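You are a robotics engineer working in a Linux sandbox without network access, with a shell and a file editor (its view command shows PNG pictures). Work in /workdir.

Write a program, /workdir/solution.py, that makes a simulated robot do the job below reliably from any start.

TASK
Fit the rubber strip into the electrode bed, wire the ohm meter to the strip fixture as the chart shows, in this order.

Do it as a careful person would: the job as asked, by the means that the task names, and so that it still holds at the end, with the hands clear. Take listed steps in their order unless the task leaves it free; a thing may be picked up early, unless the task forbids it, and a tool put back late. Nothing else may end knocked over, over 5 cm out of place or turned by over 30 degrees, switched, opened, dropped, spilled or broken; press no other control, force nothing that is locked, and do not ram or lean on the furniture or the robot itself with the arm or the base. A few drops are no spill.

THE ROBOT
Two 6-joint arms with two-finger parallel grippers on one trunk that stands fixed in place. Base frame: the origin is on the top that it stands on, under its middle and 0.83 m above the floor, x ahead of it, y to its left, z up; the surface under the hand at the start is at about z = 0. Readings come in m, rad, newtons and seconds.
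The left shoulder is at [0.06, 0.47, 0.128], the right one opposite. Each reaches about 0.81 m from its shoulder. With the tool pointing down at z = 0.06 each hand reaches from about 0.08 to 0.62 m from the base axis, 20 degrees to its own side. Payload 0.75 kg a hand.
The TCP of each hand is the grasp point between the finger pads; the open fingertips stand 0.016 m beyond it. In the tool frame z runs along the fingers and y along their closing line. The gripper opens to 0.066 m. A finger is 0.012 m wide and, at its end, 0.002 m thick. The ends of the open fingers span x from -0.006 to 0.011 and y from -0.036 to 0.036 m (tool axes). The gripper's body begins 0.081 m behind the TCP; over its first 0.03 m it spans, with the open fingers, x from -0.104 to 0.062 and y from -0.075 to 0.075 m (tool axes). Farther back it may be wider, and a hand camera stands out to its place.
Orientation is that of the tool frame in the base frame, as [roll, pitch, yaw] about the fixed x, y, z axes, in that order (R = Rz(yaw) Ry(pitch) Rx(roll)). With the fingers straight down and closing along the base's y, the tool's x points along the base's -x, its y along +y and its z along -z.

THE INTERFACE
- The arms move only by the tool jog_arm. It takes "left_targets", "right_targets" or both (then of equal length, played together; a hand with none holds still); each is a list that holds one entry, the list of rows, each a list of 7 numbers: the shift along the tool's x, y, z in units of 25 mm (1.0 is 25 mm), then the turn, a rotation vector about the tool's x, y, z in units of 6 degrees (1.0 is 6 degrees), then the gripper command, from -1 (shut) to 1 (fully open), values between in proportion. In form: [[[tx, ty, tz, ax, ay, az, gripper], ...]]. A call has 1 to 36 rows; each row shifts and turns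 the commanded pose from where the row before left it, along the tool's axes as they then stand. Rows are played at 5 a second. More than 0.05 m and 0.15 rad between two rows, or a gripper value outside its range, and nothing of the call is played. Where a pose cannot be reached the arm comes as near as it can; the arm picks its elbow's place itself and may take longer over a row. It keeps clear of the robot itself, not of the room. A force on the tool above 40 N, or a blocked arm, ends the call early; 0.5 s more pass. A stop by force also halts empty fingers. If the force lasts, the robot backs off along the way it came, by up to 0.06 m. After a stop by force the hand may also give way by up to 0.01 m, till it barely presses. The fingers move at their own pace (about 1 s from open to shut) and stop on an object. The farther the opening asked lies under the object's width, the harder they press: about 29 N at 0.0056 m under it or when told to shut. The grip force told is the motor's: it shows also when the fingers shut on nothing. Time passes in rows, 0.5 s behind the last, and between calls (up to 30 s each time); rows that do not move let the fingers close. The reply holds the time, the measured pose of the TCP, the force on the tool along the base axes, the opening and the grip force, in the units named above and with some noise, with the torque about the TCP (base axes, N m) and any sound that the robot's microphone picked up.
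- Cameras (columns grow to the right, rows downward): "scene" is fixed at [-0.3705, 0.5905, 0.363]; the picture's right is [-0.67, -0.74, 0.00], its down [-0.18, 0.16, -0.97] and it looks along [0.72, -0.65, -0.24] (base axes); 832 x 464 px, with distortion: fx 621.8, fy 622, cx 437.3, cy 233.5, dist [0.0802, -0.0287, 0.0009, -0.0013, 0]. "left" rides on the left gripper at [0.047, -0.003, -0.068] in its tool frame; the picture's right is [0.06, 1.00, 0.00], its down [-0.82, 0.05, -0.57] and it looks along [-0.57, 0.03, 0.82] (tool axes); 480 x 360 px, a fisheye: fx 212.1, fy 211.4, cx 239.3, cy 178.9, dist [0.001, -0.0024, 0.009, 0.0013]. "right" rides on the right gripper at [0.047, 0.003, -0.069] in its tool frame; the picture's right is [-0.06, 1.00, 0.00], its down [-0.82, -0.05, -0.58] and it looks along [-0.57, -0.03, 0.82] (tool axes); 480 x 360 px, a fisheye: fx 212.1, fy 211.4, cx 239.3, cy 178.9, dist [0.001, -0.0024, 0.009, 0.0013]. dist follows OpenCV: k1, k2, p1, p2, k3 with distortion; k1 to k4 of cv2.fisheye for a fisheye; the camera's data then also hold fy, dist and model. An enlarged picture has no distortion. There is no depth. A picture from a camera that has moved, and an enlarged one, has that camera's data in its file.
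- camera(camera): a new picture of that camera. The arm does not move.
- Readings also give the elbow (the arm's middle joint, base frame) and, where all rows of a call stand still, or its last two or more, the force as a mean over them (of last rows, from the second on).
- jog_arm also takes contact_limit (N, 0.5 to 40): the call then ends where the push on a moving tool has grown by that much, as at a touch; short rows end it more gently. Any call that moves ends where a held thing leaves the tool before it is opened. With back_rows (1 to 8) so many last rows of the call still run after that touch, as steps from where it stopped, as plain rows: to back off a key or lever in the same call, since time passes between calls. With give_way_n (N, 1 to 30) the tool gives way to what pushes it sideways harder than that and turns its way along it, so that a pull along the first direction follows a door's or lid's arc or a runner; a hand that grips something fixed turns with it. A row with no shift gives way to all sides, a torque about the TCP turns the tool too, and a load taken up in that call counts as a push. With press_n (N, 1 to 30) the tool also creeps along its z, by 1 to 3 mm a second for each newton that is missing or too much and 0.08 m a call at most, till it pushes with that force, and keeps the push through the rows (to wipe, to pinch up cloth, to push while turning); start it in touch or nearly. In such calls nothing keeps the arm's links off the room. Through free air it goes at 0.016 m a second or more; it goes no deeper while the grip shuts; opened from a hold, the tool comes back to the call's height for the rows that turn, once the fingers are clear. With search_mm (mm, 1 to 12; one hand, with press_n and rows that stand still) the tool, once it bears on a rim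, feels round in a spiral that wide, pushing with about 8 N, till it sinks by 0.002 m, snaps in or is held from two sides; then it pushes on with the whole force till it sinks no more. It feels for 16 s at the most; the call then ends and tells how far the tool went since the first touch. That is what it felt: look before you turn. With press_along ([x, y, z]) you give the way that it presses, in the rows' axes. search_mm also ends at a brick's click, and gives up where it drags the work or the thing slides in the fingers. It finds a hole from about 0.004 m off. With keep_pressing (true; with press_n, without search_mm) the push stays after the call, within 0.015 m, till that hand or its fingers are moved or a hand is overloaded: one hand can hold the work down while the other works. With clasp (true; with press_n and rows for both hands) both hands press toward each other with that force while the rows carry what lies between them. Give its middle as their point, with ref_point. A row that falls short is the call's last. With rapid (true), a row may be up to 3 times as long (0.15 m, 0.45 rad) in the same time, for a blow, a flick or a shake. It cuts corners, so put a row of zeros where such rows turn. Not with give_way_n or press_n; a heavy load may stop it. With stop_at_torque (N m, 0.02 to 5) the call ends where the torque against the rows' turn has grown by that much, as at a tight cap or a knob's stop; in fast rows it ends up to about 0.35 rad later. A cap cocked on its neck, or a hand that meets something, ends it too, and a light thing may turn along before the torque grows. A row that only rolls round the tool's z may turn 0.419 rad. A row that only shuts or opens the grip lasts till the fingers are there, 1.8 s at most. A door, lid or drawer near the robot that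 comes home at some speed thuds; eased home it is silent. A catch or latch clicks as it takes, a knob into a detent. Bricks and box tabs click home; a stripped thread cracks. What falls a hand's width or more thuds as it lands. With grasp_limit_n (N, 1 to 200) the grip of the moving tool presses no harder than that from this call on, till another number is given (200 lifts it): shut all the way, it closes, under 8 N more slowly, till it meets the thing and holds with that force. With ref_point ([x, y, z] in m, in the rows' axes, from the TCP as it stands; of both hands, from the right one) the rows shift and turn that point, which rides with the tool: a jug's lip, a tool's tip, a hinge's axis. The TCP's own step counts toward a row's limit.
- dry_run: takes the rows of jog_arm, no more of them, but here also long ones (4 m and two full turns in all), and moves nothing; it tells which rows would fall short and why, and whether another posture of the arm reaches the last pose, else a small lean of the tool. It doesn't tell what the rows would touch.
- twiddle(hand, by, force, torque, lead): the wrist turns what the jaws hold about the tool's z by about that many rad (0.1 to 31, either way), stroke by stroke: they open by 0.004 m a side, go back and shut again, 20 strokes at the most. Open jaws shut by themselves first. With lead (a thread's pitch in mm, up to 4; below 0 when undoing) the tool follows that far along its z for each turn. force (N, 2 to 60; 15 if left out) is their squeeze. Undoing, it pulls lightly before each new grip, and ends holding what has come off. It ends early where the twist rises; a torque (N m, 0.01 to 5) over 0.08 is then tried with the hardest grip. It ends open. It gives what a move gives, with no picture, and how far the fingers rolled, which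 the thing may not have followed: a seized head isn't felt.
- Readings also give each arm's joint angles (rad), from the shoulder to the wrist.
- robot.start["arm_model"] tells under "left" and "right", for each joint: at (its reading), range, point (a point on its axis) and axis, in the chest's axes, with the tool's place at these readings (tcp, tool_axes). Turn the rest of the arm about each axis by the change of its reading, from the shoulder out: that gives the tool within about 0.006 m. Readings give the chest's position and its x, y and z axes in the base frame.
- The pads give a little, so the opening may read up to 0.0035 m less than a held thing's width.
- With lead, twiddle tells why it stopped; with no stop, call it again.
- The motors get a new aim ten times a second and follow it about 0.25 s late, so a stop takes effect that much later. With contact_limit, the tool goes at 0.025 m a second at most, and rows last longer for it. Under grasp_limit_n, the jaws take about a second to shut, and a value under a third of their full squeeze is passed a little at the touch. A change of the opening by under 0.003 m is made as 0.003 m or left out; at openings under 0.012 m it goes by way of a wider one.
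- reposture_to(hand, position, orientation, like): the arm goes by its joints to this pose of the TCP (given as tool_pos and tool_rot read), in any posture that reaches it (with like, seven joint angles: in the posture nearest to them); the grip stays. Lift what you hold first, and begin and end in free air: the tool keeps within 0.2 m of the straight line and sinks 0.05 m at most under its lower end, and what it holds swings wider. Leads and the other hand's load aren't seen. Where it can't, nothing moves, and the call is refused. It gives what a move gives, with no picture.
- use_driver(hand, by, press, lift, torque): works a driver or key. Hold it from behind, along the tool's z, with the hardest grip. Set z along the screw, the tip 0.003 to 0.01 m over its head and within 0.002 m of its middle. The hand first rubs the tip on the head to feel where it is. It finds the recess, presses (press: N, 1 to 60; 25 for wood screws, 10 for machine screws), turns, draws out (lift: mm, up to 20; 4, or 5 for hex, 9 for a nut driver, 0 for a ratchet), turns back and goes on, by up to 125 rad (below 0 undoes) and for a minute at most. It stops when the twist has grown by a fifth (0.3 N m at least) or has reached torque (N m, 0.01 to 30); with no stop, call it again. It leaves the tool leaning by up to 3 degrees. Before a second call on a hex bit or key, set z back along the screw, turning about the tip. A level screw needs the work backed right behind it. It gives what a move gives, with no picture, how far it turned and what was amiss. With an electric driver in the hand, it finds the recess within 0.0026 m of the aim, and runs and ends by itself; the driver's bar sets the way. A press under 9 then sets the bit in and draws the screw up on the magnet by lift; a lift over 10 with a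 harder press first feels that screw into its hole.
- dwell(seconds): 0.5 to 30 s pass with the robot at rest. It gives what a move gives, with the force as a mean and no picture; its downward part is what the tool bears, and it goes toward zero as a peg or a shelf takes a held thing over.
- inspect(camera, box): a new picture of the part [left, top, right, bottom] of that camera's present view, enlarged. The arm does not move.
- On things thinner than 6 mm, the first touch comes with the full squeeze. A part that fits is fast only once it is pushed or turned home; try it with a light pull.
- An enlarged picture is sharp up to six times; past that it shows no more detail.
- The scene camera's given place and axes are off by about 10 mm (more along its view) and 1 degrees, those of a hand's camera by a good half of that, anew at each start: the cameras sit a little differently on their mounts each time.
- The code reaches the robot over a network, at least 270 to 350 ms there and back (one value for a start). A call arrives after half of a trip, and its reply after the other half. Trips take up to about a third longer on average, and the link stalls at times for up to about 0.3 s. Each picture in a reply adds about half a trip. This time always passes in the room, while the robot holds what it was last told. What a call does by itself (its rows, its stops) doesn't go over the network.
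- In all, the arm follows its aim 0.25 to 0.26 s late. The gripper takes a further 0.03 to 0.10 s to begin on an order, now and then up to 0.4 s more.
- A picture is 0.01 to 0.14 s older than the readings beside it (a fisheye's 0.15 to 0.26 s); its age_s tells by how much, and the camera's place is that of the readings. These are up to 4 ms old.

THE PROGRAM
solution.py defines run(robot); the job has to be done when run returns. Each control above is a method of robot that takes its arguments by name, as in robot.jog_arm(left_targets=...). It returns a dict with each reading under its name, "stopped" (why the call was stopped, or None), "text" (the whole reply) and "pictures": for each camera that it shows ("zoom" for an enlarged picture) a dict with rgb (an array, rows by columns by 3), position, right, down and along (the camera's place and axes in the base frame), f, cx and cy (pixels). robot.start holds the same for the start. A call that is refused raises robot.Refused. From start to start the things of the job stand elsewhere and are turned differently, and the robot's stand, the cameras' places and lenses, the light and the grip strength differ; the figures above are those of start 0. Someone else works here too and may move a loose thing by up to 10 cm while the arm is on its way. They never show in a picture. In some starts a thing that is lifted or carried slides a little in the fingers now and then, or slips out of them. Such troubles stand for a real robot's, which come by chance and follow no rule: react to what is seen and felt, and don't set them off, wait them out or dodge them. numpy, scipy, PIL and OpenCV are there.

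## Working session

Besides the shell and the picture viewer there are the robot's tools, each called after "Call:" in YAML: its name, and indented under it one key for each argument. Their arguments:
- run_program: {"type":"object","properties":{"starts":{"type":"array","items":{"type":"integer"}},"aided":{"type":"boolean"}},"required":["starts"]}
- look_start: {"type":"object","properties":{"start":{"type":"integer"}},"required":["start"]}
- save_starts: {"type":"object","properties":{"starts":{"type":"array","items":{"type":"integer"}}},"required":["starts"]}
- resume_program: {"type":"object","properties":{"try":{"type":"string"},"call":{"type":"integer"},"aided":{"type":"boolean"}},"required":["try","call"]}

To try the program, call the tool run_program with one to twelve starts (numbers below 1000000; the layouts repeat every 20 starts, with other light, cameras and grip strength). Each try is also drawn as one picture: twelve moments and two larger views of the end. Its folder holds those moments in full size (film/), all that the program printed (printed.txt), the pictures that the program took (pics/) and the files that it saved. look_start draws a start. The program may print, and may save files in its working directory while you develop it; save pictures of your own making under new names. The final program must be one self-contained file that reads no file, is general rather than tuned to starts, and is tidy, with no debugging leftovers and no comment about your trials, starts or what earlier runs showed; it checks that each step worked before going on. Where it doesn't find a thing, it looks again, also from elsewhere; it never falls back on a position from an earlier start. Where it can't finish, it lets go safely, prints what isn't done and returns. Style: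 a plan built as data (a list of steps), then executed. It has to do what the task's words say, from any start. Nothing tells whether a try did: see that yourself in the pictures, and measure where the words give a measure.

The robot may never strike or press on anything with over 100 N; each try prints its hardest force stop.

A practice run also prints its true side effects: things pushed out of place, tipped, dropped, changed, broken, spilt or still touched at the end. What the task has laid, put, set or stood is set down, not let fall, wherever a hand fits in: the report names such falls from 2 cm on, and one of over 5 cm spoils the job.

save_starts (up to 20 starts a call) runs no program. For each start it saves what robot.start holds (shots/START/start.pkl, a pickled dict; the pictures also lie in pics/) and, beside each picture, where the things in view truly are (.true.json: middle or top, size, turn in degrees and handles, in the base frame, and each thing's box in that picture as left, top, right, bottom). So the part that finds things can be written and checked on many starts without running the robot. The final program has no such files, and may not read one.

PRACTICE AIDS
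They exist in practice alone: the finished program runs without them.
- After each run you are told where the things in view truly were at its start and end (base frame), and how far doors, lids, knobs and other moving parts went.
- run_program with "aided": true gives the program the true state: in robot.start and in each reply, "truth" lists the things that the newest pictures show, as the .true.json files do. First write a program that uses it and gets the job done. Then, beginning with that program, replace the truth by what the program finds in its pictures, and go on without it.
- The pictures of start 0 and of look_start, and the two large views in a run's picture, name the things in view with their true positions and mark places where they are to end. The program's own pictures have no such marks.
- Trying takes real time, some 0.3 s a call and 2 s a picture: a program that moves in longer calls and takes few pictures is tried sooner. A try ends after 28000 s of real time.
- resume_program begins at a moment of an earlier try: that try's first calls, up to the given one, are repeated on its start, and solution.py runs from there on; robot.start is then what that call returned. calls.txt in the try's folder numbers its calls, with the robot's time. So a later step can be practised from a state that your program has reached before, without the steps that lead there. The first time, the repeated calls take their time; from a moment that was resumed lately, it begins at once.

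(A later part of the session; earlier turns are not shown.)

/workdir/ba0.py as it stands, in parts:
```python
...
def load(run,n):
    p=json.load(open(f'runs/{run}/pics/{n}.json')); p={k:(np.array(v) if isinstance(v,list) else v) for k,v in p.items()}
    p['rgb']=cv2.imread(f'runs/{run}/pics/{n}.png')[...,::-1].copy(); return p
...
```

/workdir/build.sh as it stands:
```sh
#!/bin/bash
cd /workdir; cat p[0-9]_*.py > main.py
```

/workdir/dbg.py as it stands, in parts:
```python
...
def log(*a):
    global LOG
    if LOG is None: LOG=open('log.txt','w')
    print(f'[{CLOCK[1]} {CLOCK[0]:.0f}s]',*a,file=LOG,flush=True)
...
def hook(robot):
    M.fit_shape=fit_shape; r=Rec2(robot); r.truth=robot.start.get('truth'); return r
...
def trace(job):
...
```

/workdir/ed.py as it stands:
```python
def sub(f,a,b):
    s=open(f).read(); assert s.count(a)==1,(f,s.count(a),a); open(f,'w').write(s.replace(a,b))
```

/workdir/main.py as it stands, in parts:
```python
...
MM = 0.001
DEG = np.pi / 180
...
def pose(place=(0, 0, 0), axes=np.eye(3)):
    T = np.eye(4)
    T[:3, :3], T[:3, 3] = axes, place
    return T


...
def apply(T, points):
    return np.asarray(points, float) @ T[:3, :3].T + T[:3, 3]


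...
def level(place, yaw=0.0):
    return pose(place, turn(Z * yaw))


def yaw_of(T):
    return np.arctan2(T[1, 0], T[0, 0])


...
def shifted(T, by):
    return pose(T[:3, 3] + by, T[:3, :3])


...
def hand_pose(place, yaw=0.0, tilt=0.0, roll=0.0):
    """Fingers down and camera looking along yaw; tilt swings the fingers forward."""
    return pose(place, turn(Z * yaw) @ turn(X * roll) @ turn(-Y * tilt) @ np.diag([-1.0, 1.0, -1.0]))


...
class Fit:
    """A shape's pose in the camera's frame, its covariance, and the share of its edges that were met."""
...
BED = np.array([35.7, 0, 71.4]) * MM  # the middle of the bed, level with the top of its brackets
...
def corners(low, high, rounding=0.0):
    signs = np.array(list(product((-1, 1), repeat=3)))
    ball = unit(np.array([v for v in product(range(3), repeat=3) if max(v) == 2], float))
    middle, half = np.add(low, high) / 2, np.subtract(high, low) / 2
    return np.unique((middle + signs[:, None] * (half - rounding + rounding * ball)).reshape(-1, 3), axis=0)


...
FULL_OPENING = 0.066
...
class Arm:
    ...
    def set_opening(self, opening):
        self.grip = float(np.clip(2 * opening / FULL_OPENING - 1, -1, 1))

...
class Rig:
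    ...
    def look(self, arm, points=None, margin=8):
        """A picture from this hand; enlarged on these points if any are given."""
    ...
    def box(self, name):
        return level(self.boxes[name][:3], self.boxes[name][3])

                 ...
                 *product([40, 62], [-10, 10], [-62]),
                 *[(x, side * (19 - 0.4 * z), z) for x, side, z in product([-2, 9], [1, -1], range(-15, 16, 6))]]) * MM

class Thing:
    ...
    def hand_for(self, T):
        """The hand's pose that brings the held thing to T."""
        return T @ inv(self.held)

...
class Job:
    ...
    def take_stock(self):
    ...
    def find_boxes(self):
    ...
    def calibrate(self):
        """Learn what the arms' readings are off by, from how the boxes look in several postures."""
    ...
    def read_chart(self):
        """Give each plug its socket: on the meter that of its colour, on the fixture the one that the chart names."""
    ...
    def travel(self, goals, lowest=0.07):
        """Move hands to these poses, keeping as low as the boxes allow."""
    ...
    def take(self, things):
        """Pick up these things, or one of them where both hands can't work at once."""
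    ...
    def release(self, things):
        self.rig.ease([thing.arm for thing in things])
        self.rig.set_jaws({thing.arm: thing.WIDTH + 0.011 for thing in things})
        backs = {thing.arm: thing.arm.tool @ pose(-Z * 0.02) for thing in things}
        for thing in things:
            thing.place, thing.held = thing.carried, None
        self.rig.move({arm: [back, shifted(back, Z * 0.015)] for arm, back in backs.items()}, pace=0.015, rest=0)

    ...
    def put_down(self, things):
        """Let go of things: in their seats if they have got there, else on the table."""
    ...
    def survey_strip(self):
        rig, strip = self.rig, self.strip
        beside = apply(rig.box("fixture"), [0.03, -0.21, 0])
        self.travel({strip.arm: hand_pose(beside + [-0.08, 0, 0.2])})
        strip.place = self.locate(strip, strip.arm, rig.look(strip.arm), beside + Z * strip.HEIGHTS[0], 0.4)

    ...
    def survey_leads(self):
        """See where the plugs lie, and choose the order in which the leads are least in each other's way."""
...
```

View /workdir/v/a.png

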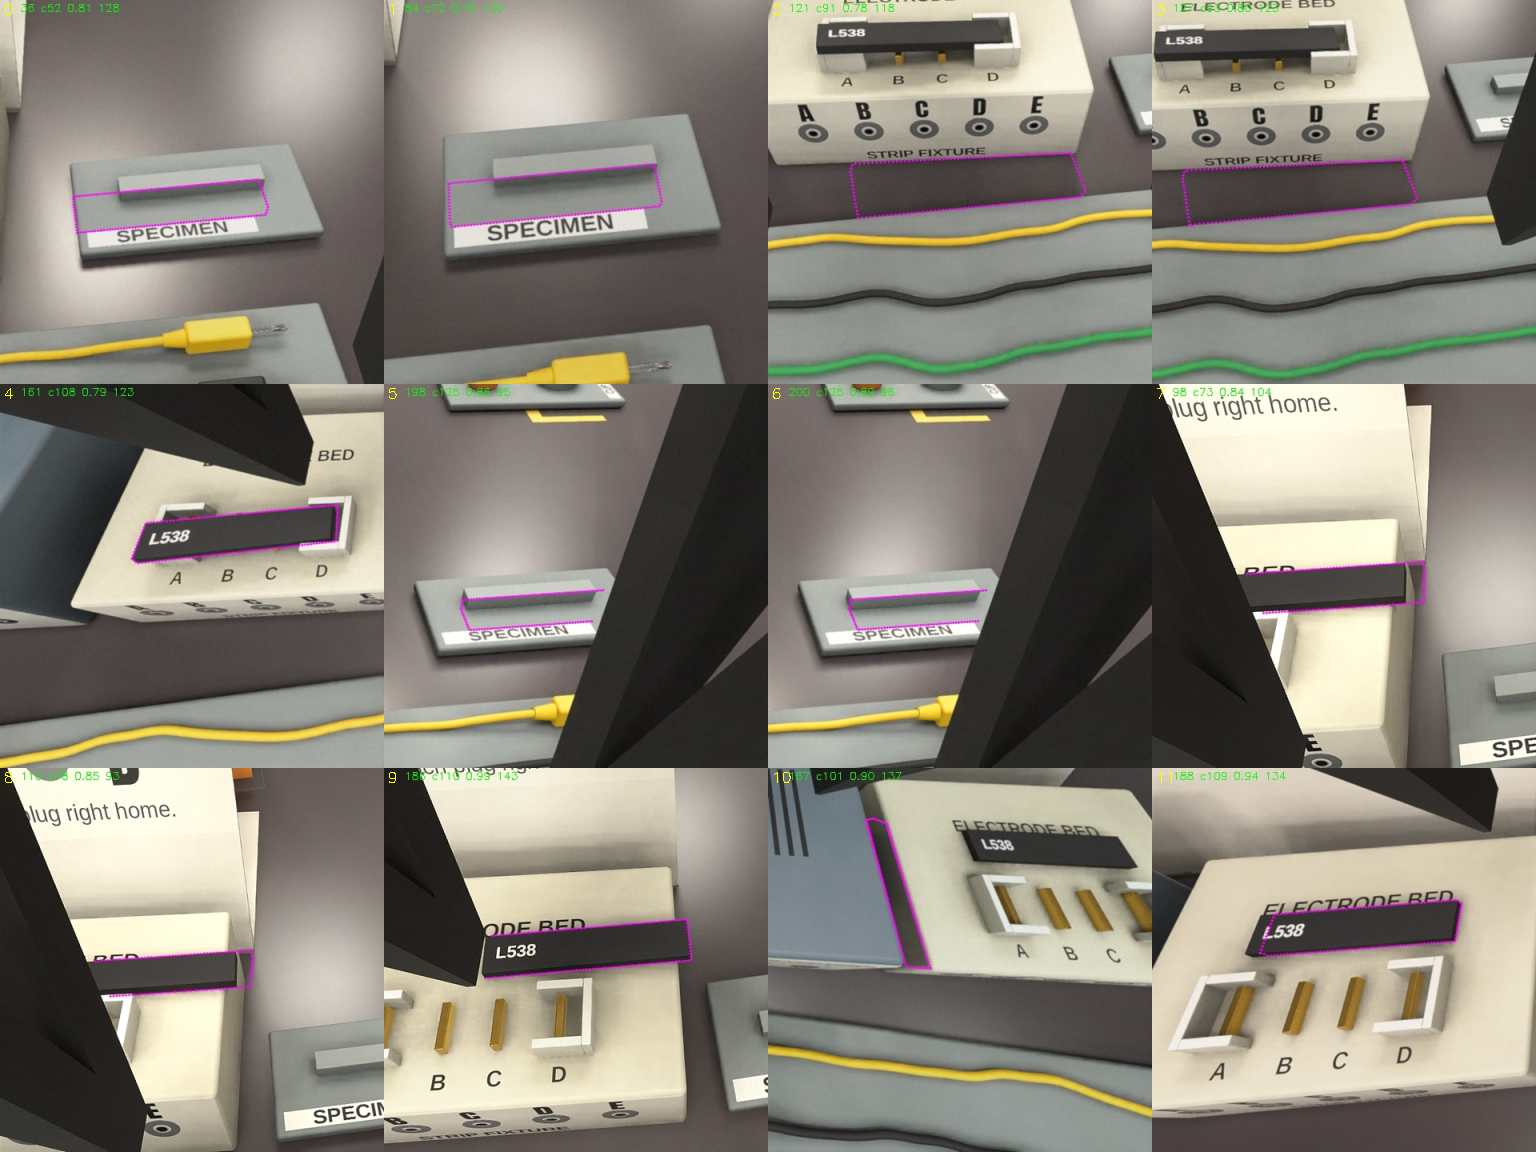

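```bash
cd /workdir && python3 - <<'E'
import pickle
pics,boxes=pickle.load(open('dark/033_start501.pkl','rb'))
for t in pics[54][2]: print(t)
pics,boxes=pickle.load(open('dark/033_start500.pkl','rb'))
for t in pics[217][2]:
    if 'black' in t['name']: print(t)
E
cat ed.py; cat exp.py | head -40
```

```text
{'name': 'rubber strip', 'centre': [0.362, -0.273, 0.009], 'size': [0.1, 0.02, 0.006], 'yaw': -74.0, 'tilt': 7, 'foot_top_z': [0.0, 0.018]}
{'name': 'electrode bed', 'top': [0.337, -0.11, 0.067], 'size': [0.102, 0.022], 'yaw': -90.0}
{'name': 'blue lead', 'centre': [0.114, 0.076, 0.011], 'corners': [[0.131, 0.288, 0.014], [0.131, 0.288, 0.014], [0.097, -0.135, 0.014], [0.097, -0.135, 0.014]], 'top_z': 0.014}
{'name': 'blue plug', 'centre': [0.133, 0.315, 0.014], 'size': [0.012, 0.012, 0.058], 'yaw': -5.0, 'tilt': 90, 'foot_top_z': [0.008, 0.02]}
{'name': 'blue plug', 'centre': [0.095, -0.162, 0.014], 'size': [0.012, 0.012, 0.058], 'yaw': -5.0, 'tilt': 90, 'foot_top_z': [0.008, 0.02]}
{'name': 'red lead', 'centre': [0.146, 0.074, 0.011], 'corners': [[0.163, 0.285, 0.014], [0.163, 0.285, 0.014], [0.129, -0.137, 0.014], [0.129, -0.137, 0.014]], 'top_z': 0.014}
{'name': 'red plug', 'centre': [0.165, 0.312, 0.014], 'size': [0.012, 0.012, 0.058], 'yaw': -5.0, 'tilt': 90, 'foot_top_z': [0.008, 0.02]}
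{'name': 'red plug', 'centre': [0.127, -0.164, 0.014], 'size': [0.012, 0.012, 0.058], 'yaw': -5.0, 'tilt': 90, 'foot_top_z': [0.008, 0.02]}
{'name': 'green lead', 'centre': [0.178, 0.071, 0.011], 'corners': [[0.195, 0.283, 0.014], [0.195, 0.283, 0.014], [0.161, -0.14, 0.014], [0.161, -0.14, 0.014]], 'top_z': 0.014}
{'name': 'green plug', 'centre': [0.197, 0.31, 0.014], 'size': [0.012, 0.012, 0.058], 'yaw': -5.0, 'tilt': 90, 'foot_top_z': [0.008, 0.02]}
{'name': 'green plug', 'centre': [0.159, -0.167, 0.014], 'size': [0.012, 0.012, 0.058], 'yaw': -5.0, 'tilt': 90, 'foot_top_z': [0.008, 0.02]}
{'name': 'black lead', 'centre': [0.21, 0.069, 0.011], 'corners': [[0.227, 0.28, 0.014], [0.227, 0.28, 0.014], [0.193, -0.143, 0.014], [0.193, -0.143, 0.014]], 'top_z': 0.014}
{'name': 'black plug', 'centre': [0.229, 0.307, 0.014], 'size': [0.012, 0.012, 0.058], 'yaw': -5.0, 'tilt': 90, 'foot_top_z': [0.008, 0.02]}
{'name': 'black plug', 'centre': [0.191, -0.17, 0.014], 'size': [0.012, 0.012, 0.058], 'yaw': -5.0, 'tilt': 90, 'foot_top_z': [0.008, 0.02]}
{'name': 'yellow lead', 'centre': [0.242, 0.066, 0.011], 'corners': [[0.258, 0.278, 0.014], [0.258, 0.278, 0.014], [0.225, -0.145, 0.014], [0.225, -0.145, 0.014]], 'top_z': 0.014}
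{'name': 'yellow plug', 'centre': [0.261, 0.304, 0.014], 'size': [0.012, 0.012, 0.058], 'yaw': -5.0, 'tilt': 90, 'foot_top_z': [0.008, 0.02]}
{'name': 'black lead', 'centre': [0.226, 0.039, 0.014], 'corners': [[0.315, 0.095, 0.032], [0.213, 0.125, 0.014], [0.194, -0.034, 0.01], [0.29, -0.095, 0.009]], 'top_z': 0.032}
{'name': 'black plug', 'centre': [0.342, 0.095, 0.032], 'size': [0.012, 0.012, 0.058], 'yaw': -90.0, 'tilt': 90, 'foot_top_z': [0.026, 0.038]}
{'name': 'black plug', 'centre': [0.315, -0.104, 0.007], 'size': [0.012, 0.012, 0.058], 'yaw': 72.0, 'tilt': 85, 'foot_top_z': [-0.002, 0.015]}
def sub(f,a,b):
    s=open(f).read(); assert s.count(a)==1,(f,s.count(a),a); open(f,'w').write(s.replace(a,b))
import sys; sys.path.insert(0,'/workdir')
from dbg import *
import dbg
from main import *
def setup(robot,ck):
    robot=hook(robot); job,more=restore(robot,f'/workdir/ck/{ck}.pkl'); return robot,job,more['args']
F6=lambda v:' '.join('%5.1f'%x for x in np.r_[v[:3]*1000,v[3:]/DEG])
def enc(job,plug,socket): return F6(step_between(socket,plug.carried@pose(X*PIN)))
class Push:
    def __init__(s,job,plug,socket):
        s.job,s.plug,s.socket,s.arm,s.rig=job,plug,socket,plug.arm,job.rig
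        s.rate=(s.at(14)-s.at(4))/10; s.k=s.rate**2@s.arm.STIFFNESS*1000; s.lead=s.arm.slack+np.sign(s.rate)*s.arm.LAG; s.snap=False
        s.inward=-np.sign(plug.seat[1,3])*job.rig.box(plug.box)[:3,1]
        log('push',plug.name,'k %.1f'%s.k,enc(job,plug,socket))
    def at(s,d): return s.arm.joints_for(s.job.hand_at(s.plug,s.socket,d),s.arm.joints)
    @property
    def depth(s): return s.job.tip(s.plug,s.socket)[0]/MM
    def play(s,rows,tag=''):
        aims=[s.at(d)+s.lead+s.arm.strain(apply(s.socket,X*.006),s.socket[:3,0]*f[0]+s.inward*f[1]-Z*f[2]) for d,f in [(d,np.r_[f,0,0][:3]) for d,f in rows]]
        r=s.rig.play({s.arm:s.arm.rows_to(aims,rapid=True)},may_stop=True,rapid=True)
        s.snap|='snap' in str(r.get('heard'))
        log('  ',tag,enc(s.job,s.plug,s.socket),s.arm.force,r.get('heard') or '',(r['stopped'] or '')[:60])
    def feel(s,until,top=9):
        force=0; depth=s.depth; goal=3; stroke=np.clip(8/s.k,2,5)
        while depth<until and force<=top:
            s.play([(depth,force),(goal,force),(goal,force)],'F%.0f g%.1f'%(force,goal))
            before,depth=depth,s.depth
            s.lead=s.lead+.7*(s.at(depth)-s.arm.joints)
            force=force+3 if depth-before<(goal-before)/2 or depth>12 else max(force,3)
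            goal=min(depth+stroke,max(until+.5,depth+.3))
    def gauge(s):
        job,plug=s.job,s.plug; old=job.rig.box(plug.box)
        r=s.rig.play({s.arm:s.arm.rows_to([s.arm.joints+s.arm.slack])+s.arm.still_rows(1)},may_stop=True); s.snap|='snap' in str(r.get('heard'))
        s.rig.doubt(plug.box,4,2); box=job.sight(plug.arm,job.look_at(plug.arm,plug.box)); job.view_held(plug)
        log('RESULT',plug.name,'snap',s.snap,'tip',job.tip(plug,job.seat_of(plug,box))*1000,'box moved',F6(step_between(old,box)))
def jab(p,over=15,force=14,start=3.5):
    p.feel(start); p.play([(18+over,force),(18,force),(18,force),(18,4)],f'jab {over} {force}')
def lean(p,down=.4,inward=.2):
    p.feel(12)
    for f in (12,14,16,18,20,22):
```

```bash
cd /workdir && python3 - <<'E'
from ed import sub
sub('p7_job.py',"range(-15, 16, 6))]]) * MM","range(-14, 11, 6))]]) * MM")
E
./build.sh; cat > x_dark.py <<'E'
"""practice: lay black things in awkward places and keep pictures of them with the truth"""
import sys, os, pickle, traceback; sys.path.insert(0,'/workdir')
import dbg, main as M, numpy as np
from dbg import log
from main import *
def true_pose(robot,thing,near):
    name='rubber strip' if isinstance(thing,Strip) else 'black plug'
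    ts=[t for t in robot.truth if t['name']==name and 'centre' in t]
    t=min(ts,key=lambda t:np.linalg.norm(np.array(t['centre'])[:2]-near[:2,3]))
    c=np.array(t['centre'])-Z*.0025
    if name=='rubber strip': return level(c,t['yaw']*DEG),t
    yaw=(t['yaw']+90)*DEG; yaw=yaw if np.cos(yaw-yaw_of(near))>0 else yaw+np.pi
    return level(c,yaw)@pose(X*.011),t
def run(robot):
    start=int(os.getcwd().split('start')[-1]); rnd=np.random.default_rng(start); U=rnd.uniform
    robot=dbg.hook(robot); job=Job(robot); dbg.trace(job); rig=job.rig; os.makedirs('data',exist_ok=True)
    def save(tag,thing,T,t,pics): pickle.dump(dict(tag=tag,kind=type(thing).__name__,T=T,truth=t,pics=pics,boxes=dict(rig.boxes),side=thing.arm.side),open(f'data/{dbg.CLOCK[1]:03d}_{tag}.pkl','wb'))
    def shoot(thing,tag):
        arm=thing.arm; x,y,_=thing.place[:3,3]; pics={}; T=thing.place
        for k,(dx,dy) in enumerate(((0,0),(-.06,.04*arm.sign))):
            arm.set_opening(FULL_OPENING); p=np.array([min(x,.36)+dx+U(-.03,.03),y+dy+U(-.04,.04),.22])
            job.travel({arm:hand_pose(p)},lowest=.11)
            pics[f'full{k}']=rig.look(arm); T,t=true_pose(robot,thing,T)
            pics[f'wide{k}']=rig.look(arm,apply(pose([x,y,.01]),corners([-.11,-.11,0],[.11,.11,0])))
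            pics[f'zoom{k}']=rig.look(arm,apply(shifted(T,np.r_[U(-.006,.006,2),0]),thing.SPAN),margin=20)
        thing.place=T; log('TRUE',tag,t)
        def measure(th,a,place):
            pics['near']=rig.look(a,apply(place,th.SPAN),margin=20); return Fit(T,None,1,100)
        job.measure=measure
        try: job.take([thing])
        finally: del job.measure; save(tag,thing,T,t,pics)
    def drop(thing,T):
        job.travel({thing.arm:thing.hand_for(T)},lowest=.11 if thing is job.strip else .07)
        job.release([thing])
    try:
        job.find_boxes(); job.calibrate(); job.read_chart(); job.survey_strip(); s=job.strip; job.take([s])
        fx=rig.box('fixture'); home=s.rest
        spots=[('top',fx@level([U(.07,.09),U(-.06,.02),.085],U(75,105)*DEG)),
               ('rim',fx@level(BED+[U(-.009,.009),U(-.012,.012),.018],U(78,102)*DEG)),
               ('stand',shifted(home,[U(-.05,.05),U(-.03,.05),.03])@level([0,0,0],U(-30,30)*DEG)),
               ('table',shifted(home,[U(-.11,-.07),U(-.09,-.02),.01])@level([0,0,0],U(-60,60)*DEG)),
               ('bed',fx@level(BED+[U(-.002,.002),U(-.006,.006),.014],U(88,92)*DEG))]
        for tag,T in spots:
            try:
                if np.cos(yaw_of(T)-yaw_of(s.rest))<0 and tag in('stand','table'): pass
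                h=s.hand_for(T)
                if h[0,0]>0: T=T@level([0,0,0],np.pi)
                drop(s,T); shoot(s,tag)
            except Trouble as e:
                log('TROUBLE',tag,e); print('TROUBLE',tag,e); job.take_stock()
                if s.held is None: break
        if s.held is not None: s.rest=home; job.put_down([s])
        job.survey_leads()
        for p in job.leads['black']:
            job.take([p]); rest=p.rest; box=rig.box(p.box)
            spots=[('front',box@level([U(-.03,-.021),U(-.05,.05),.035],U(-15,15)*DEG)),
                   ('side',shifted(rest,[U(.0,.05),p.arm.sign*U(.05,.08),.02])@level([0,0,0],p.arm.sign*U(-40,0)*DEG))]
            for tag,T in spots:
                try: drop(p,T); shoot(p,tag)
                except Trouble as e:
                    log('TROUBLE',tag,e); print('TROUBLE',tag,e); job.take_stock()
                    if p.held is None: break
            if p.held is not None: p.rest=rest; job.put_down([p])
    except Exception: log(traceback.format_exc()); print('CRASH',traceback.format_exc()[-300:])
E
cat > solution.py <<'E'
import sys; sys.path.insert(0,'/workdir')
from x_dark import run
E
touch quiet
```

```text
(no output)
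```

Call:
run_program:
  starts: [601,602,605,607,610,613,616,618]
  aided: true

```text
start 601: the program ran to its end; ended at 249 s after 144 calls; force stops 0; side effects: none; picture: runs/034_start601/film.png
truly, at the start (base frame, m): rubber strip middle [0.321, -0.347, 0.019], turned -102.0 degrees; electrode bed top [0.337, -0.11, 0.067], turned -90.0 degrees; blue lead middle [0.114, 0.076, 0.011]; blue plug middle [0.133, 0.315, 0.014], turned -5.0 degrees; blue plug middle [0.095, -0.162, 0.014], turned -5.0 degrees; red lead middle [0.146, 0.074, 0.011]; red plug middle [0.165, 0.312, 0.014], turned -5.0 degrees; red plug middle [0.127, -0.164, 0.014], turned -5.0 degrees; green lead middle [0.178, 0.071, 0.011]; green plug middle [0.197, 0.31, 0.014], turned -5.0 degrees; green plug middle [0.159, -0.167, 0.014], turned -5.0 degrees; black lead middle [0.21, 0.069, 0.011]; black plug middle [0.229, 0.307, 0.014], turned -5.0 degrees; black plug middle [0.191, -0.17, 0.014], turned -5.0 degrees; yellow lead middle [0.242, 0.066, 0.011]; yellow plug middle [0.261, 0.304, 0.014], turned -5.0 degrees
truly, at the end (base frame, m): rubber strip middle [0.389, -0.169, 0.063], turned 95.0 degrees; electrode bed top [0.337, -0.11, 0.067], turned -90.0 degrees; blue lead middle [0.113, 0.074, 0.011]; blue plug middle [0.131, 0.312, 0.014], turned -4.0 degrees; blue plug middle [0.094, -0.165, 0.014], turned -5.0 degrees; red lead middle [0.145, 0.071, 0.011]; red plug middle [0.163, 0.309, 0.014], turned -4.0 degrees; red plug middle [0.126, -0.167, 0.014], turned -4.0 degrees; green lead middle [0.175, 0.068, 0.011]; green plug middle [0.195, 0.307, 0.014], turned -4.0 degrees; green plug middle [0.158, -0.17, 0.014], turned -2.0 degrees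; black lead middle [0.207, 0.069, 0.011]; black plug middle [0.232, 0.305, 0.014], turned -7.0 degrees; black plug middle [0.186, -0.167, 0.014], turned 3.0 degrees; yellow lead middle [0.241, 0.064, 0.011]; yellow plug middle [0.259, 0.302, 0.014], turned -4.0 degrees
TROUBLE top the fingers don't get down to the strip
CRASH main.py", line 1416, in take
    self.grasp(things)
    ~~~~~~~~~~^^^^^^^^
  File "/workdir/dbg.py", line 62, in g
    r=f(*a,**k)
  File "/workdir/main.py", line 1372, in grasp
    raise Trouble(f"the {thing.name} isn't where it was")
main.Trouble: the black plug for the fixture isn't where it was

start 602: the program ran to its end; ended at 396 s after 228 calls; force stops 0; side effects: none; picture: runs/034_start602/film.png
truly, at the start (base frame, m): rubber strip middle [0.401, -0.288, 0.019], turned -85.0 degrees; electrode bed top [0.387, -0.11, 0.067], turned -90.0 degrees; blue lead middle [0.145, 0.021, 0.011]; blue plug middle [0.11, 0.257, 0.014], turned 8.0 degrees; blue plug middle [0.18, -0.215, 0.014], turned 8.0 degrees; red lead middle [0.177, 0.026, 0.011]; red plug middle [0.141, 0.262, 0.014], turned 8.0 degrees; red plug middle [0.212, -0.211, 0.014], turned 8.0 degrees; green lead middle [0.208, 0.03, 0.011]; green plug middle [0.173, 0.267, 0.014], turned 8.0 degrees; green plug middle [0.243, -0.206, 0.014], turned 8.0 degrees; black lead middle [0.24, 0.035, 0.011]; black plug middle [0.205, 0.271, 0.014], turned 8.0 degrees; black plug middle [0.275, -0.201, 0.014], turned 8.0 degrees; yellow lead middle [0.271, 0.04, 0.011]; yellow plug middle [0.236, 0.276, 0.014], turned 8.0 degrees
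truly, at the end (base frame, m): rubber strip middle [0.4, -0.282, 0.019], turned -85.0 degrees; electrode bed top [0.387, -0.11, 0.067], turned -90.0 degrees; blue lead middle [0.145, 0.02, 0.011]; blue plug middle [0.11, 0.257, 0.014], turned 8.0 degrees; blue plug middle [0.18, -0.216, 0.014], turned 8.0 degrees; red lead middle [0.177, 0.025, 0.011]; red plug middle [0.142, 0.261, 0.014], turned 8.0 degrees; red plug middle [0.212, -0.212, 0.014], turned 8.0 degrees; green lead middle [0.208, 0.029, 0.011]; green plug middle [0.174, 0.266, 0.014], turned 8.0 degrees; green plug middle [0.243, -0.207, 0.014], turned 9.0 degrees; black lead middle [0.234, 0.034, 0.011]; black plug middle [0.204, 0.27, 0.014], turned 10.0 degrees; black plug middle [0.267, -0.202, 0.014], turned 12.0 degrees; yellow lead middle [0.272, 0.039, 0.011]; yellow plug middle [0.24, 0.276, 0.014], turned 6.0 degrees
CRASH main.py", line 1416, in take
    self.grasp(things)
    ~~~~~~~~~~^^^^^^^^
  File "/workdir/dbg.py", line 62, in g
    r=f(*a,**k)
  File "/workdir/main.py", line 1372, in grasp
    raise Trouble(f"the {thing.name} isn't where it was")
main.Trouble: the black plug for the fixture isn't where it was

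start 605: the program ran to its end; ended at 317 s after 178 calls; force stops 1, the hardest at 40 N; side effects: fw black lead a is still touched; picture: runs/034_start605/film.png
truly, at the start (base frame, m): rubber strip middle [0.396, -0.38, 0.019], turned -99.0 degrees; electrode bed top [0.387, -0.16, 0.067], turned -90.0 degrees; blue lead middle [0.159, 0.027, 0.011]; blue plug middle [0.172, 0.266, 0.014], turned -3.0 degrees; blue plug middle [0.146, -0.211, 0.014], turned -3.0 degrees; red lead middle [0.191, 0.025, 0.011]; red plug middle [0.204, 0.264, 0.014], turned -3.0 degrees; red plug middle [0.177, -0.213, 0.014], turned -3.0 degrees; green lead middle [0.223, 0.024, 0.011]; green plug middle [0.236, 0.262, 0.014], turned -3.0 degrees; green plug middle [0.209, -0.215, 0.014], turned -3.0 degrees; black lead middle [0.255, 0.022, 0.011]; black plug middle [0.268, 0.26, 0.014], turned -3.0 degrees; black plug middle [0.241, -0.217, 0.014], turned -3.0 degrees; yellow lead middle [0.287, 0.02, 0.011]; yellow plug middle [0.3, 0.259, 0.014], turned -3.0 degrees
truly, at the end (base frame, m): electrode bed top [0.387, -0.16, 0.067], turned -90.0 degrees; blue lead middle [0.162, 0.11, 0.011]; blue plug middle [0.165, 0.349, 0.014], turned 0.0 degrees; blue plug middle [0.16, -0.129, 0.014], turned 0.0 degrees; red lead middle [0.194, 0.109, 0.011]; red plug middle [0.197, 0.348, 0.014], turned -1.0 degrees; red plug middle [0.192, -0.13, 0.014], turned -1.0 degrees; green lead middle [0.224, 0.108, 0.011]; green plug middle [0.225, 0.347, 0.014], turned 1.0 degrees; green plug middle [0.221, -0.131, 0.014], turned 0.0 degrees; black lead middle [0.162, 0.2, 0.101]; black plug middle [0.201, 0.344, 0.205], turned -89.0 degrees; black plug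 middle [0.235, 0.004, 0.014], turned 24.0 degrees; yellow lead middle [0.289, 0.108, 0.011]; yellow plug middle [0.293, 0.347, 0.014], turned -1.0 degrees; yellow plug middle [0.288, -0.131, 0.014], turned -1.0 degrees
TROUBLE stand the fingers don't get down to the strip
TROUBLE side stopped in row 1 (left hand): the force on the tool passed its limit at 40 N (the readings are from after the stop); the commanded pose is now the measured one
CRASH main.py", line 1416, in take
    self.grasp(things)
    ~~~~~~~~~~^^^^^^^^
  File "/workdir/dbg.py", line 62, in g
    r=f(*a,**k)
  File "/workdir/main.py", line 1372, in grasp
    raise Trouble(f"the {thing.name} isn't where it was")
main.Trouble: the black plug for the fixture isn't where it was

start 607: the program ran to its end; ended at 328 s after 187 calls; force stops 0; side effects: none; picture: runs/034_start607/film.png
truly, at the start (base frame, m): rubber strip middle [0.376, -0.401, 0.019], turned -117.0 degrees; electrode bed top [0.386, -0.157, 0.067], turned -89.0 degrees; blue lead middle [0.173, 0.038, 0.011]; blue plug middle [0.162, 0.277, 0.014], turned 3.0 degrees; blue plug middle [0.183, -0.201, 0.014], turned 2.0 degrees; red lead middle [0.204, 0.039, 0.011]; red plug middle [0.194, 0.278, 0.014], turned 3.0 degrees; red plug middle [0.215, -0.199, 0.014], turned 2.0 degrees; green lead middle [0.236, 0.041, 0.011]; green plug middle [0.226, 0.28, 0.014], turned 3.0 degrees; green plug middle [0.247, -0.198, 0.014], turned 2.0 degrees; black lead middle [0.268, 0.042, 0.011]; black plug middle [0.258, 0.281, 0.014], turned 3.0 degrees; black plug middle [0.279, -0.197, 0.014], turned 2.0 degrees; yellow lead middle [0.3, 0.044, 0.011]; yellow plug middle [0.29, 0.282, 0.014], turned 3.0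 degrees
truly, at the end (base frame, m): rubber strip middle [0.376, -0.403, 0.019], turned 64.0 degrees; electrode bed top [0.386, -0.157, 0.067], turned -89.0 degrees; blue lead middle [0.173, 0.038, 0.011]; blue plug middle [0.162, 0.277, 0.014], turned 3.0 degrees; blue plug middle [0.183, -0.201, 0.014], turned 2.0 degrees; red lead middle [0.204, 0.039, 0.011]; red plug middle [0.194, 0.278, 0.014], turned 3.0 degrees; red plug middle [0.215, -0.199, 0.014], turned 2.0 degrees; green lead middle [0.236, 0.041, 0.011]; green plug middle [0.226, 0.28, 0.014], turned 3.0 degrees; green plug middle [0.247, -0.198, 0.014], turned 3.0 degrees; black lead middle [0.238, -0.108, 0.014]; black plug middle [0.323, 0.016, 0.014], turned -92.0 degrees; black plug middle [0.307, -0.312, 0.007], turned 8.0 degrees; yellow lead middle [0.3, 0.044, 0.011]; yellow plug middle [0.29, 0.282, 0.014], turned 3.0 degrees
TROUBLE front a pose is out of reach
CRASH main.py", line 1416, in take
    self.grasp(things)
    ~~~~~~~~~~^^^^^^^^
  File "/workdir/dbg.py", line 62, in g
    r=f(*a,**k)
  File "/workdir/main.py", line 1372, in grasp
    raise Trouble(f"the {thing.name} isn't where it was")
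main.Trouble: the black plug for the fixture isn't where it was

start 610: the program ran to its end; ended at 364 s after 209 calls; force stops 0; side effects: none; picture: runs/034_start610/film.png
truly, at the start (base frame, m): rubber strip middle [0.409, -0.277, 0.019], turned -80.0 degrees; electrode bed top [0.387, -0.06, 0.067], turned -90.0 degrees; blue lead middle [0.149, 0.059, 0.011]; blue plug middle [0.138, 0.297, 0.014], turned 3.0 degrees; blue plug middle [0.159, -0.18, 0.014], turned 3.0 degrees; red lead middle [0.18, 0.06, 0.011]; red plug middle [0.169, 0.299, 0.014], turned 3.0 degrees; red plug middle [0.191, -0.179, 0.014], turned 3.0 degrees; green lead middle [0.212, 0.062, 0.011]; green plug middle [0.201, 0.3, 0.014], turned 3.0 degrees; green plug middle [0.223, -0.177, 0.014], turned 3.0 degrees; black lead middle [0.244, 0.063, 0.011]; black plug middle [0.233, 0.302, 0.014], turned 3.0 degrees; black plug middle [0.255, -0.176, 0.014], turned 3.0 degrees; yellow lead middle [0.276, 0.064, 0.011]; yellow plug middle [0.265, 0.303, 0.014], turned 3.0 degrees
truly, at the end (base frame, m): rubber strip middle [0.392, -0.06, 0.074], turned 90.0 degrees; electrode bed top [0.387, -0.06, 0.067], turned -90.0 degrees; blue lead middle [0.149, 0.059, 0.011]; blue plug middle [0.138, 0.297, 0.014], turned 2.0 degrees; blue plug middle [0.159, -0.18, 0.014], turned 3.0 degrees; red lead middle [0.18, 0.06, 0.011]; red plug middle [0.17, 0.299, 0.014], turned 2.0 degrees; red plug middle [0.191, -0.179, 0.014], turned 3.0 degrees; green lead middle [0.211, 0.061, 0.011]; green plug middle [0.202, 0.3, 0.014], turned 3.0 degrees; green plug middle [0.223, -0.177, 0.014], turned 3.0 degrees; black lead middle [0.229, 0.067, 0.011]; black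 plug middle [0.229, 0.305, 0.014], turned 2.0 degrees; black plug middle [0.249, -0.17, 0.014], turned 13.0 degrees; yellow lead middle [0.276, 0.064, 0.011]; yellow plug middle [0.266, 0.303, 0.014], turned 2.0 degrees
TROUBLE bed a pose is out of reach
CRASH main.py", line 1416, in take
    self.grasp(things)
    ~~~~~~~~~~^^^^^^^^
  File "/workdir/dbg.py", line 62, in g
    r=f(*a,**k)
  File "/workdir/main.py", line 1372, in grasp
    raise Trouble(f"the {thing.name} isn't where it was")
main.Trouble: the black plug for the fixture isn't where it was

start 613: the program ran to its end; ended at 418 s after 230 calls; force stops 0; side effects: none; picture: runs/034_start613/film.png
truly, at the start (base frame, m): rubber strip middle [0.286, -0.339, 0.019], turned -86.0 degrees; electrode bed top [0.337, -0.11, 0.067], turned -90.0 degrees; blue lead middle [0.1, 0.056, 0.011]; blue plug middle [0.103, 0.295, 0.014], turned -1.0 degrees; blue plug middle [0.098, -0.183, 0.014], turned -1.0 degrees; red lead middle [0.132, 0.056, 0.011]; red plug middle [0.135, 0.295, 0.014], turned -1.0 degrees; red plug middle [0.13, -0.183, 0.014], turned -1.0 degrees; green lead middle [0.164, 0.055, 0.011]; green plug middle [0.167, 0.294, 0.014], turned -1.0 degrees; green plug middle [0.162, -0.184, 0.014], turned -1.0 degrees; black lead middle [0.196, 0.055, 0.011]; black plug middle [0.199, 0.294, 0.014], turned -1.0 degrees; black plug middle [0.194, -0.184, 0.014], turned -1.0 degrees; yellow lead middle [0.228, 0.055, 0.011]; yellow plug middle [0.231, 0.294, 0.014], turned -1.0 degrees
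truly, at the end (base frame, m): rubber strip middle [0.326, -0.317, 0.003], turned 94.0 degrees; electrode bed top [0.337, -0.11, 0.067], turned -90.0 degrees; blue lead middle [0.101, 0.056, 0.011]; blue plug middle [0.103, 0.295, 0.014], turned -1.0 degrees; blue plug middle [0.098, -0.183, 0.014], turned -1.0 degrees; red lead middle [0.133, 0.056, 0.011]; red plug middle [0.135, 0.295, 0.014], turned -1.0 degrees; red plug middle [0.131, -0.183, 0.014], turned 0.0 degrees; green lead middle [0.159, 0.056, 0.011]; green plug middle [0.167, 0.295, 0.014], turned 0.0 degrees; green plug middle [0.159, -0.183, 0.014], turned 1.0 degrees; black lead middle [0.188, 0.057, 0.011]; black plug middle [0.194, 0.295, 0.014], turned -1.0 degrees; black plug middle [0.188, -0.182, 0.014], turned 2.0 degrees; yellow lead middle [0.229, 0.055, 0.011]; yellow plug middle [0.231, 0.294, 0.014], turned -1.0 degrees
TROUBLE stand the fingers don't get down to the strip

start 616: the program ran to its end; ended at 313 s after 184 calls; force stops 0; side effects: none; picture: runs/034_start616/film.png
truly, at the start (base frame, m): rubber strip middle [0.333, -0.347, 0.019], turned -83.0 degrees; electrode bed top [0.337, -0.11, 0.067], turned -90.0 degrees; blue lead middle [0.12, 0.076, 0.011]; blue plug middle [0.119, 0.315, 0.014], turned 0.0 degrees; blue plug middle [0.122, -0.163, 0.014], turned 0.0 degrees; red lead middle [0.152, 0.076, 0.011]; red plug middle [0.151, 0.315, 0.014], turned 0.0 degrees; red plug middle [0.154, -0.163, 0.014], turned 0.0 degrees; green lead middle [0.184, 0.076, 0.011]; green plug middle [0.183, 0.315, 0.014], turned 0.0 degrees; green plug middle [0.186, -0.163, 0.014], turned 0.0 degrees; black lead middle [0.216, 0.076, 0.011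]; black plug middle [0.215, 0.315, 0.014], turned 0.0 degrees; black plug middle [0.218, -0.163, 0.014], turned 0.0 degrees; yellow lead middle [0.248, 0.076, 0.011]; yellow plug middle [0.247, 0.315, 0.014], turned 0.0 degrees
truly, at the end (base frame, m): electrode bed top [0.337, -0.11, 0.067], turned -90.0 degrees; blue lead middle [0.135, 0.079, 0.011]; blue plug middle [0.122, 0.318, 0.014], turned 3.0 degrees; blue plug middle [0.159, -0.159, 0.014], turned 9.0 degrees; red lead middle [0.168, 0.08, 0.011]; red plug middle [0.154, 0.319, 0.014], turned 3.0 degrees; red plug middle [0.186, -0.158, 0.014], turned 6.0 degrees; green lead middle [0.198, 0.082, 0.011]; green plug middle [0.18, 0.32, 0.014], turned 4.0 degrees; green plug middle [0.22, -0.156, 0.014], turned 7.0 degrees; black lead middle [0.173, 0.134, 0.014]; black plug middle [0.214, 0.323, 0.015], turned -22.0 degrees; black plug middle [0.283, 0.125, 0.014], turned 141.0 degrees; yellow lead middle [0.261, 0.085, 0.011]; yellow plug middle [0.25, 0.324, 0.014], turned 0.0 degrees; yellow plug middle [0.283, -0.153, 0.014], turned 7.0 degrees
TROUBLE stand the strip isn't in the fingers
CRASH main.py", line 1416, in take
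    self.grasp(things)
    ~~~~~~~~~~^^^^^^^^
  File "/workdir/dbg.py", line 62, in g
    r=f(*a,**k)
  File "/workdir/main.py", line 1372, in grasp
    raise Trouble(f"the {thing.name} isn't where it was")
main.Trouble: the black plug for the fixture isn't where it was

start 618: the program ran to its end; ended at 275 s after 165 calls; force stops 0; side effects: none; picture: runs/034_start618/film.png
truly, at the start (base frame, m): rubber strip middle [0.404, -0.395, 0.019], turned -97.0 degrees; electrode bed top [0.387, -0.16, 0.067], turned -90.0 degrees; blue lead middle [0.153, -0.051, 0.011]; blue plug middle [0.132, 0.187, 0.014], turned 5.0 degrees; blue plug middle [0.174, -0.289, 0.014], turned 5.0 degrees; red lead middle [0.185, -0.049, 0.011]; red plug middle [0.164, 0.19, 0.014], turned 5.0 degrees; red plug middle [0.205, -0.287, 0.014], turned 5.0 degrees; green lead middle [0.217, -0.046, 0.011]; green plug middle [0.196, 0.192, 0.014], turned 5.0 degrees; green plug middle [0.237, -0.284, 0.014], turned 5.0 degrees; black lead middle [0.249, -0.043, 0.011]; black plug middle [0.228, 0.195, 0.014], turned 5.0 degrees; black plug middle [0.269, -0.281, 0.014], turned 5.0 degrees; yellow lead middle [0.281, -0.04, 0.011]; yellow plug middle [0.26, 0.198, 0.014], turned 5.0 degrees
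truly, at the end (base frame, m): rubber strip middle [0.331, -0.434, 0.003], turned 113.0 degrees; electrode bed top [0.387, -0.16, 0.067], turned -90.0 degrees; blue lead middle [0.153, -0.051, 0.011]; blue plug middle [0.132, 0.187, 0.014], turned 5.0 degrees; blue plug middle [0.174, -0.289, 0.014], turned 5.0 degrees; red lead middle [0.185, -0.049, 0.011]; red plug middle [0.164, 0.19, 0.014], turned 5.0 degrees; red plug middle [0.205, -0.287, 0.014], turned 5.0 degrees; green lead middle [0.216, -0.046, 0.011]; green plug middle [0.196, 0.192, 0.014], turned 5.0 degrees; green plug middle [0.237, -0.284, 0.014], turned 5.0 degrees; black lead middle [0.229, -0.097, 0.013]; black plug middle [0.319, 0.073, 0.008], turned -71.0 degrees; black plug middle [0.278, -0.318, 0.014], turned 13.0 degrees; yellow lead middle [0.281, -0.04, 0.011]; yellow plug middle [0.26, 0.198, 0.014], turned 5.0 degrees
TROUBLE table the fingers don't get down to the strip
TROUBLE front a pose is out of reach
CRASH main.py", line 1416, in take
    self.grasp(things)
    ~~~~~~~~~~^^^^^^^^
  File "/workdir/dbg.py", line 62, in g
    r=f(*a,**k)
  File "/workdir/main.py", line 1372, in grasp
    raise Trouble(f"the {thing.name} isn't where it was")
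main.Trouble: the black plug for the fixture isn't where it was
```

```bash
cd /workdir && for s in 601 605 613 616 618; do echo == $s; grep -E "TRUE|TROUBLE|run_up|  !" runs/034_start$s/log.txt | sed "s/'size': [^]]*], //; s/'name': //" | cut -c1-150 | tail -n +3 | head -26; done
```

```text
== 601
[54 100s]   run_up right [0.92 0.32 5.97] F [-2.6 -3.9 13.8]
[55 101s] TROUBLE top the fingers don't get down to the strip
[93 148s]   run_up left [0.38 0.   0.99] F [ 0.5 -0.4  2.5]
[108 171s] TRUE front {'black plug', 'centre': [0.274, 0.08, 0.011], 'yaw': -98.0, 'tilt': 77, 'foot_top_z': [-0.001, 0.023]}
[112 180s]   run_up left [ 0.36  2.78 -0.45] F [-0.1 -1.6  2.7]
[113 183s]   run_up left [-1.85  1.18 -0.58] F [ 0.8 -0.9  2.3]
[128 207s] TRUE side {'black plug', 'centre': [0.225, 0.375, 0.009], 'yaw': -24.0, 'tilt': 74, 'foot_top_z': [-0.005, 0.024]}
[132 219s]   run_up left [ 0.2   0.61 -1.5 ] F [-1.   1.   9.8]
[133 221s]   run_up left [-0.64 -0.17 -0.47] F [-1.1  1.5  9.7]
== 605
[54 103s]   run_up right [1.35 0.66 2.94] F [-0.1 -1.9  8. ]
[55 105s]   run_up right [0.55 1.86 2.85] F [ 0.3 -0.4 11.6]
[56 108s]   run_up right [-0.75 -0.46  3.05] F [-0.6 -2.3 13.1]
[71 129s] TRUE rim {'rubber strip', 'centre': [0.385, -0.166, 0.077], 'yaw': 85.0, 'tilt': 0, 'foot_top_z': [0.074, 0.08]}
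[75 141s]   run_up right [ 1.35 -0.05  0.64] F [0.6 0.9 2.5]
[90 167s] TRUE stand {'rubber strip', 'centre': [0.378, -0.369, 0.015], 'yaw': -95.0, 'tilt': 25, 'foot_top_z': [0.008, 0.022]}
[94 179s]   run_up right [2.62 0.87 6.45] F [-3.8 -1.2 17.8]
[95 180s] TROUBLE stand the fingers don't get down to the strip
[133 229s]   run_up left [ 0.22 -0.07  0.18] F [-0.3  1.5  1.4]
[148 251s] TRUE front {'black plug', 'centre': [0.323, 0.073, 0.012], 'yaw': -85.0, 'tilt': 82, 'foot_top_z': [0.001, 0.022]}
[152 262s]   run_up left [-0.79 -0.65  0.58] F [-0.2 -0.5  2.1]
[167 285s] TRUE side {'black plug', 'centre': [0.257, 0.34, 0.014], 'yaw': -20.0, 'tilt': 90, 'foot_top_z': [0.008, 0.02]}
[171 297s]   run_up left [ 2.06 -0.31  1.65] F [ 0.  -1.2 10.9]
[172 300s]   run_up left [0.2  1.48 1.82] F [ 0.6 -0.6 11.8]
[173 303s]   run_up left [-0.17 -1.14  1.47] F [-5.2  2.  22.1]
[174 304s]   ! jog_arm ['stopped in row 1 (left hand): the force on the tool passed its limit at 40 N (the readings are from after the stop); the comm
[174 304s] TROUBLE side stopped in row 1 (left hand): the force on the tool passed its limit at 40 N (the readings are from after the stop); the comma
== 613
[54 100s]   run_up right [ 0.38 -0.11  2.78] F [ 1.6 -0.6 11.1]
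[55 103s]   run_up right [-0.82  0.94  2.92] F [-0.3 -1.6 10.8]
[56 106s]   run_up right [ 2.96 -1.31  3.01] F [-0.3 -3.9 12.1]
[71 132s] TRUE rim {'rubber strip', 'centre': [0.334, -0.106, 0.077], 'yaw': -79.0, 'tilt': 0, 'foot_top_z': [0.074, 0.08]}
[75 145s]   run_up right [-0.59  1.01  0.7 ] F [ 1.4 -0.1  3. ]
[90 170s] TRUE stand {'rubber strip', 'centre': [0.325, -0.317, 0.003], 'yaw': 94.0, 'tilt': 0, 'foot_top_z': [0.0, 0.006]}
[94 181s] TROUBLE stand the fingers don't get down to the strip
[132 231s]   run_up left [ 1.09 -0.37  0.9 ] F [ 0.7 -1.   2.6]
[147 253s] TRUE front {'black plug', 'centre': [0.273, 0.181, 0.008], 'yaw': -76.0, 'tilt': 81, 'foot_top_z': [-0.003, 0.018]}
[151 263s]   run_up left [-0.4   0.5  -1.03] F [-1.3  1.6  2.5]
[166 287s] TRUE side {'black plug', 'centre': [0.209, 0.346, 0.014], 'yaw': -6.0, 'tilt': 90, 'foot_top_z': [0.008, 0.02]}
[170 299s]   run_up left [-0.22  0.79  1.08] F [-2.2  1.5 15.3]
[171 302s]   run_up left [0.15 1.78 0.18] F [-1.4 -0.5  8.8]
[184 334s]   run_up right [ 1.71 -1.67  0.21] F [ 0.2 -0.2  2.8]
[199 356s] TRUE front {'black plug', 'centre': [0.269, -0.144, 0.008], 'yaw': 53.0, 'tilt': 81, 'foot_top_z': [-0.003, 0.018]}
[203 366s]   run_up right [ 0.51 -0.38  1.17] F [0.7 1.1 2.4]
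[218 390s] TRUE side {'black plug', 'centre': [0.217, -0.241, 0.014], 'yaw': 10.0, 'tilt': 90, 'foot_top_z': [0.008, 0.02]}
[222 402s]   run_up right [-0.77 -1.88  0.7 ] F [-0.6  0.8 11.3]
== 616
[52 90s]   run_up right [0.74 0.34 2.13] F [-0.2 -2.   8. ]
[53 93s]   run_up right [0.53 0.46 2.15] F [ 0.6 -1.1 11.9]
[54 96s]   run_up right [-1.25  1.64  2.23] F [-0.6 -1.1 13.3]
[69 115s] TRUE rim {'rubber strip', 'centre': [0.331, -0.106, 0.077], 'yaw': -100.0, 'tilt': 0, 'foot_top_z': [0.074, 0.08]}
[73 126s]   run_up right [ 0.64 -0.16  0.05] F [0.8 0.5 2.7]
[88 150s] TRUE stand {'rubber strip', 'centre': [0.375, -0.312, 0.003], 'yaw': 95.0, 'tilt': 0, 'foot_top_z': [0.0, 0.006]}
[92 162s]   run_up right [ 1.51 -0.    1.53] F [-0.2 -2.   8.7]
[93 165s]   run_up right [0.8  0.27 1.41] F [-1.7 -1.8 12.1]
[95 169s] TROUBLE stand the strip isn't in the fingers
[133 216s]   run_up left [ 0.76 -0.91  0.43] F [ 0.8 -0.7  6.2]
[148 237s] TRUE front {'black plug', 'centre': [0.265, 0.149, 0.016], 'yaw': -71.0, 'tilt': 83, 'foot_top_z': [0.007, 0.026]}
[152 247s]   run_up left [ 0.96 -0.38  0.44] F [-0.1  0.7  8. ]
[167 270s] TRUE side {'black plug', 'centre': [0.24, 0.399, 0.008], 'yaw': -36.0, 'tilt': 87, 'foot_top_z': [-0.001, 0.018]}
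[171 280s]   run_up left [-1.87  0.98  3.76] F [ 0.7 -1.4  1.7]
[172 283s]   run_up left [0.05 0.27 4.74] F [0.2 0.2 2.5]
[173 286s]   run_up left [-0.26  0.15  4.33] F [ 1.1 -1.1  1.5]
== 618
[52 88s]   run_up right [0.11 0.05 1.84] F [-0.6 -0.7  6.1]
[53 91s]   run_up right [1.71 0.25 2.01] F [-0.9 -0.9  9.9]
[54 93s]   run_up right [0.51 0.74 1.73] F [-1.8 -1.4 11.6]
[69 113s] TRUE rim {'rubber strip', 'centre': [0.388, -0.153, 0.074], 'yaw': -90.0, 'tilt': 4, 'foot_top_z': [0.067, 0.08]}
[73 124s]   run_up right [ 0.35 -0.42  0.83] F [ 0.2 -0.2  2. ]
[88 146s] TRUE stand {'rubber strip', 'centre': [0.366, -0.405, 0.011], 'yaw': -108.0, 'tilt': 0, 'foot_top_z': [0.008, 0.014]}
[92 156s]   run_up right [ 0.9  -0.26  1.85] F [-1.  -1.6  9.8]
[93 159s]   run_up right [-0.21  1.33  1.97] F [-5.3 -0.8 14.9]
[94 161s]   run_up right [-1.    0.64  0.11] F [-1.1  0.   7.7]
[109 186s] TRUE table {'rubber strip', 'centre': [0.331, -0.434, 0.003], 'yaw': 113.0, 'tilt': 0, 'foot_top_z': [0.0, 0.006]}
[113 198s]   run_up right [ 2.8  -0.21  5.39] F [-4.4 -2.5 24. ]
[114 199s] TROUBLE table the fingers don't get down to the strip
[153 246s]   run_up left [2.63 0.73 0.18] F [0.7 0.3 6.6]
[154 248s]   run_up left [0.54 0.44 0.22] F [ 0.1 -1.8  9.6]
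[161 263s] TROUBLE front a pose is out of reach
```

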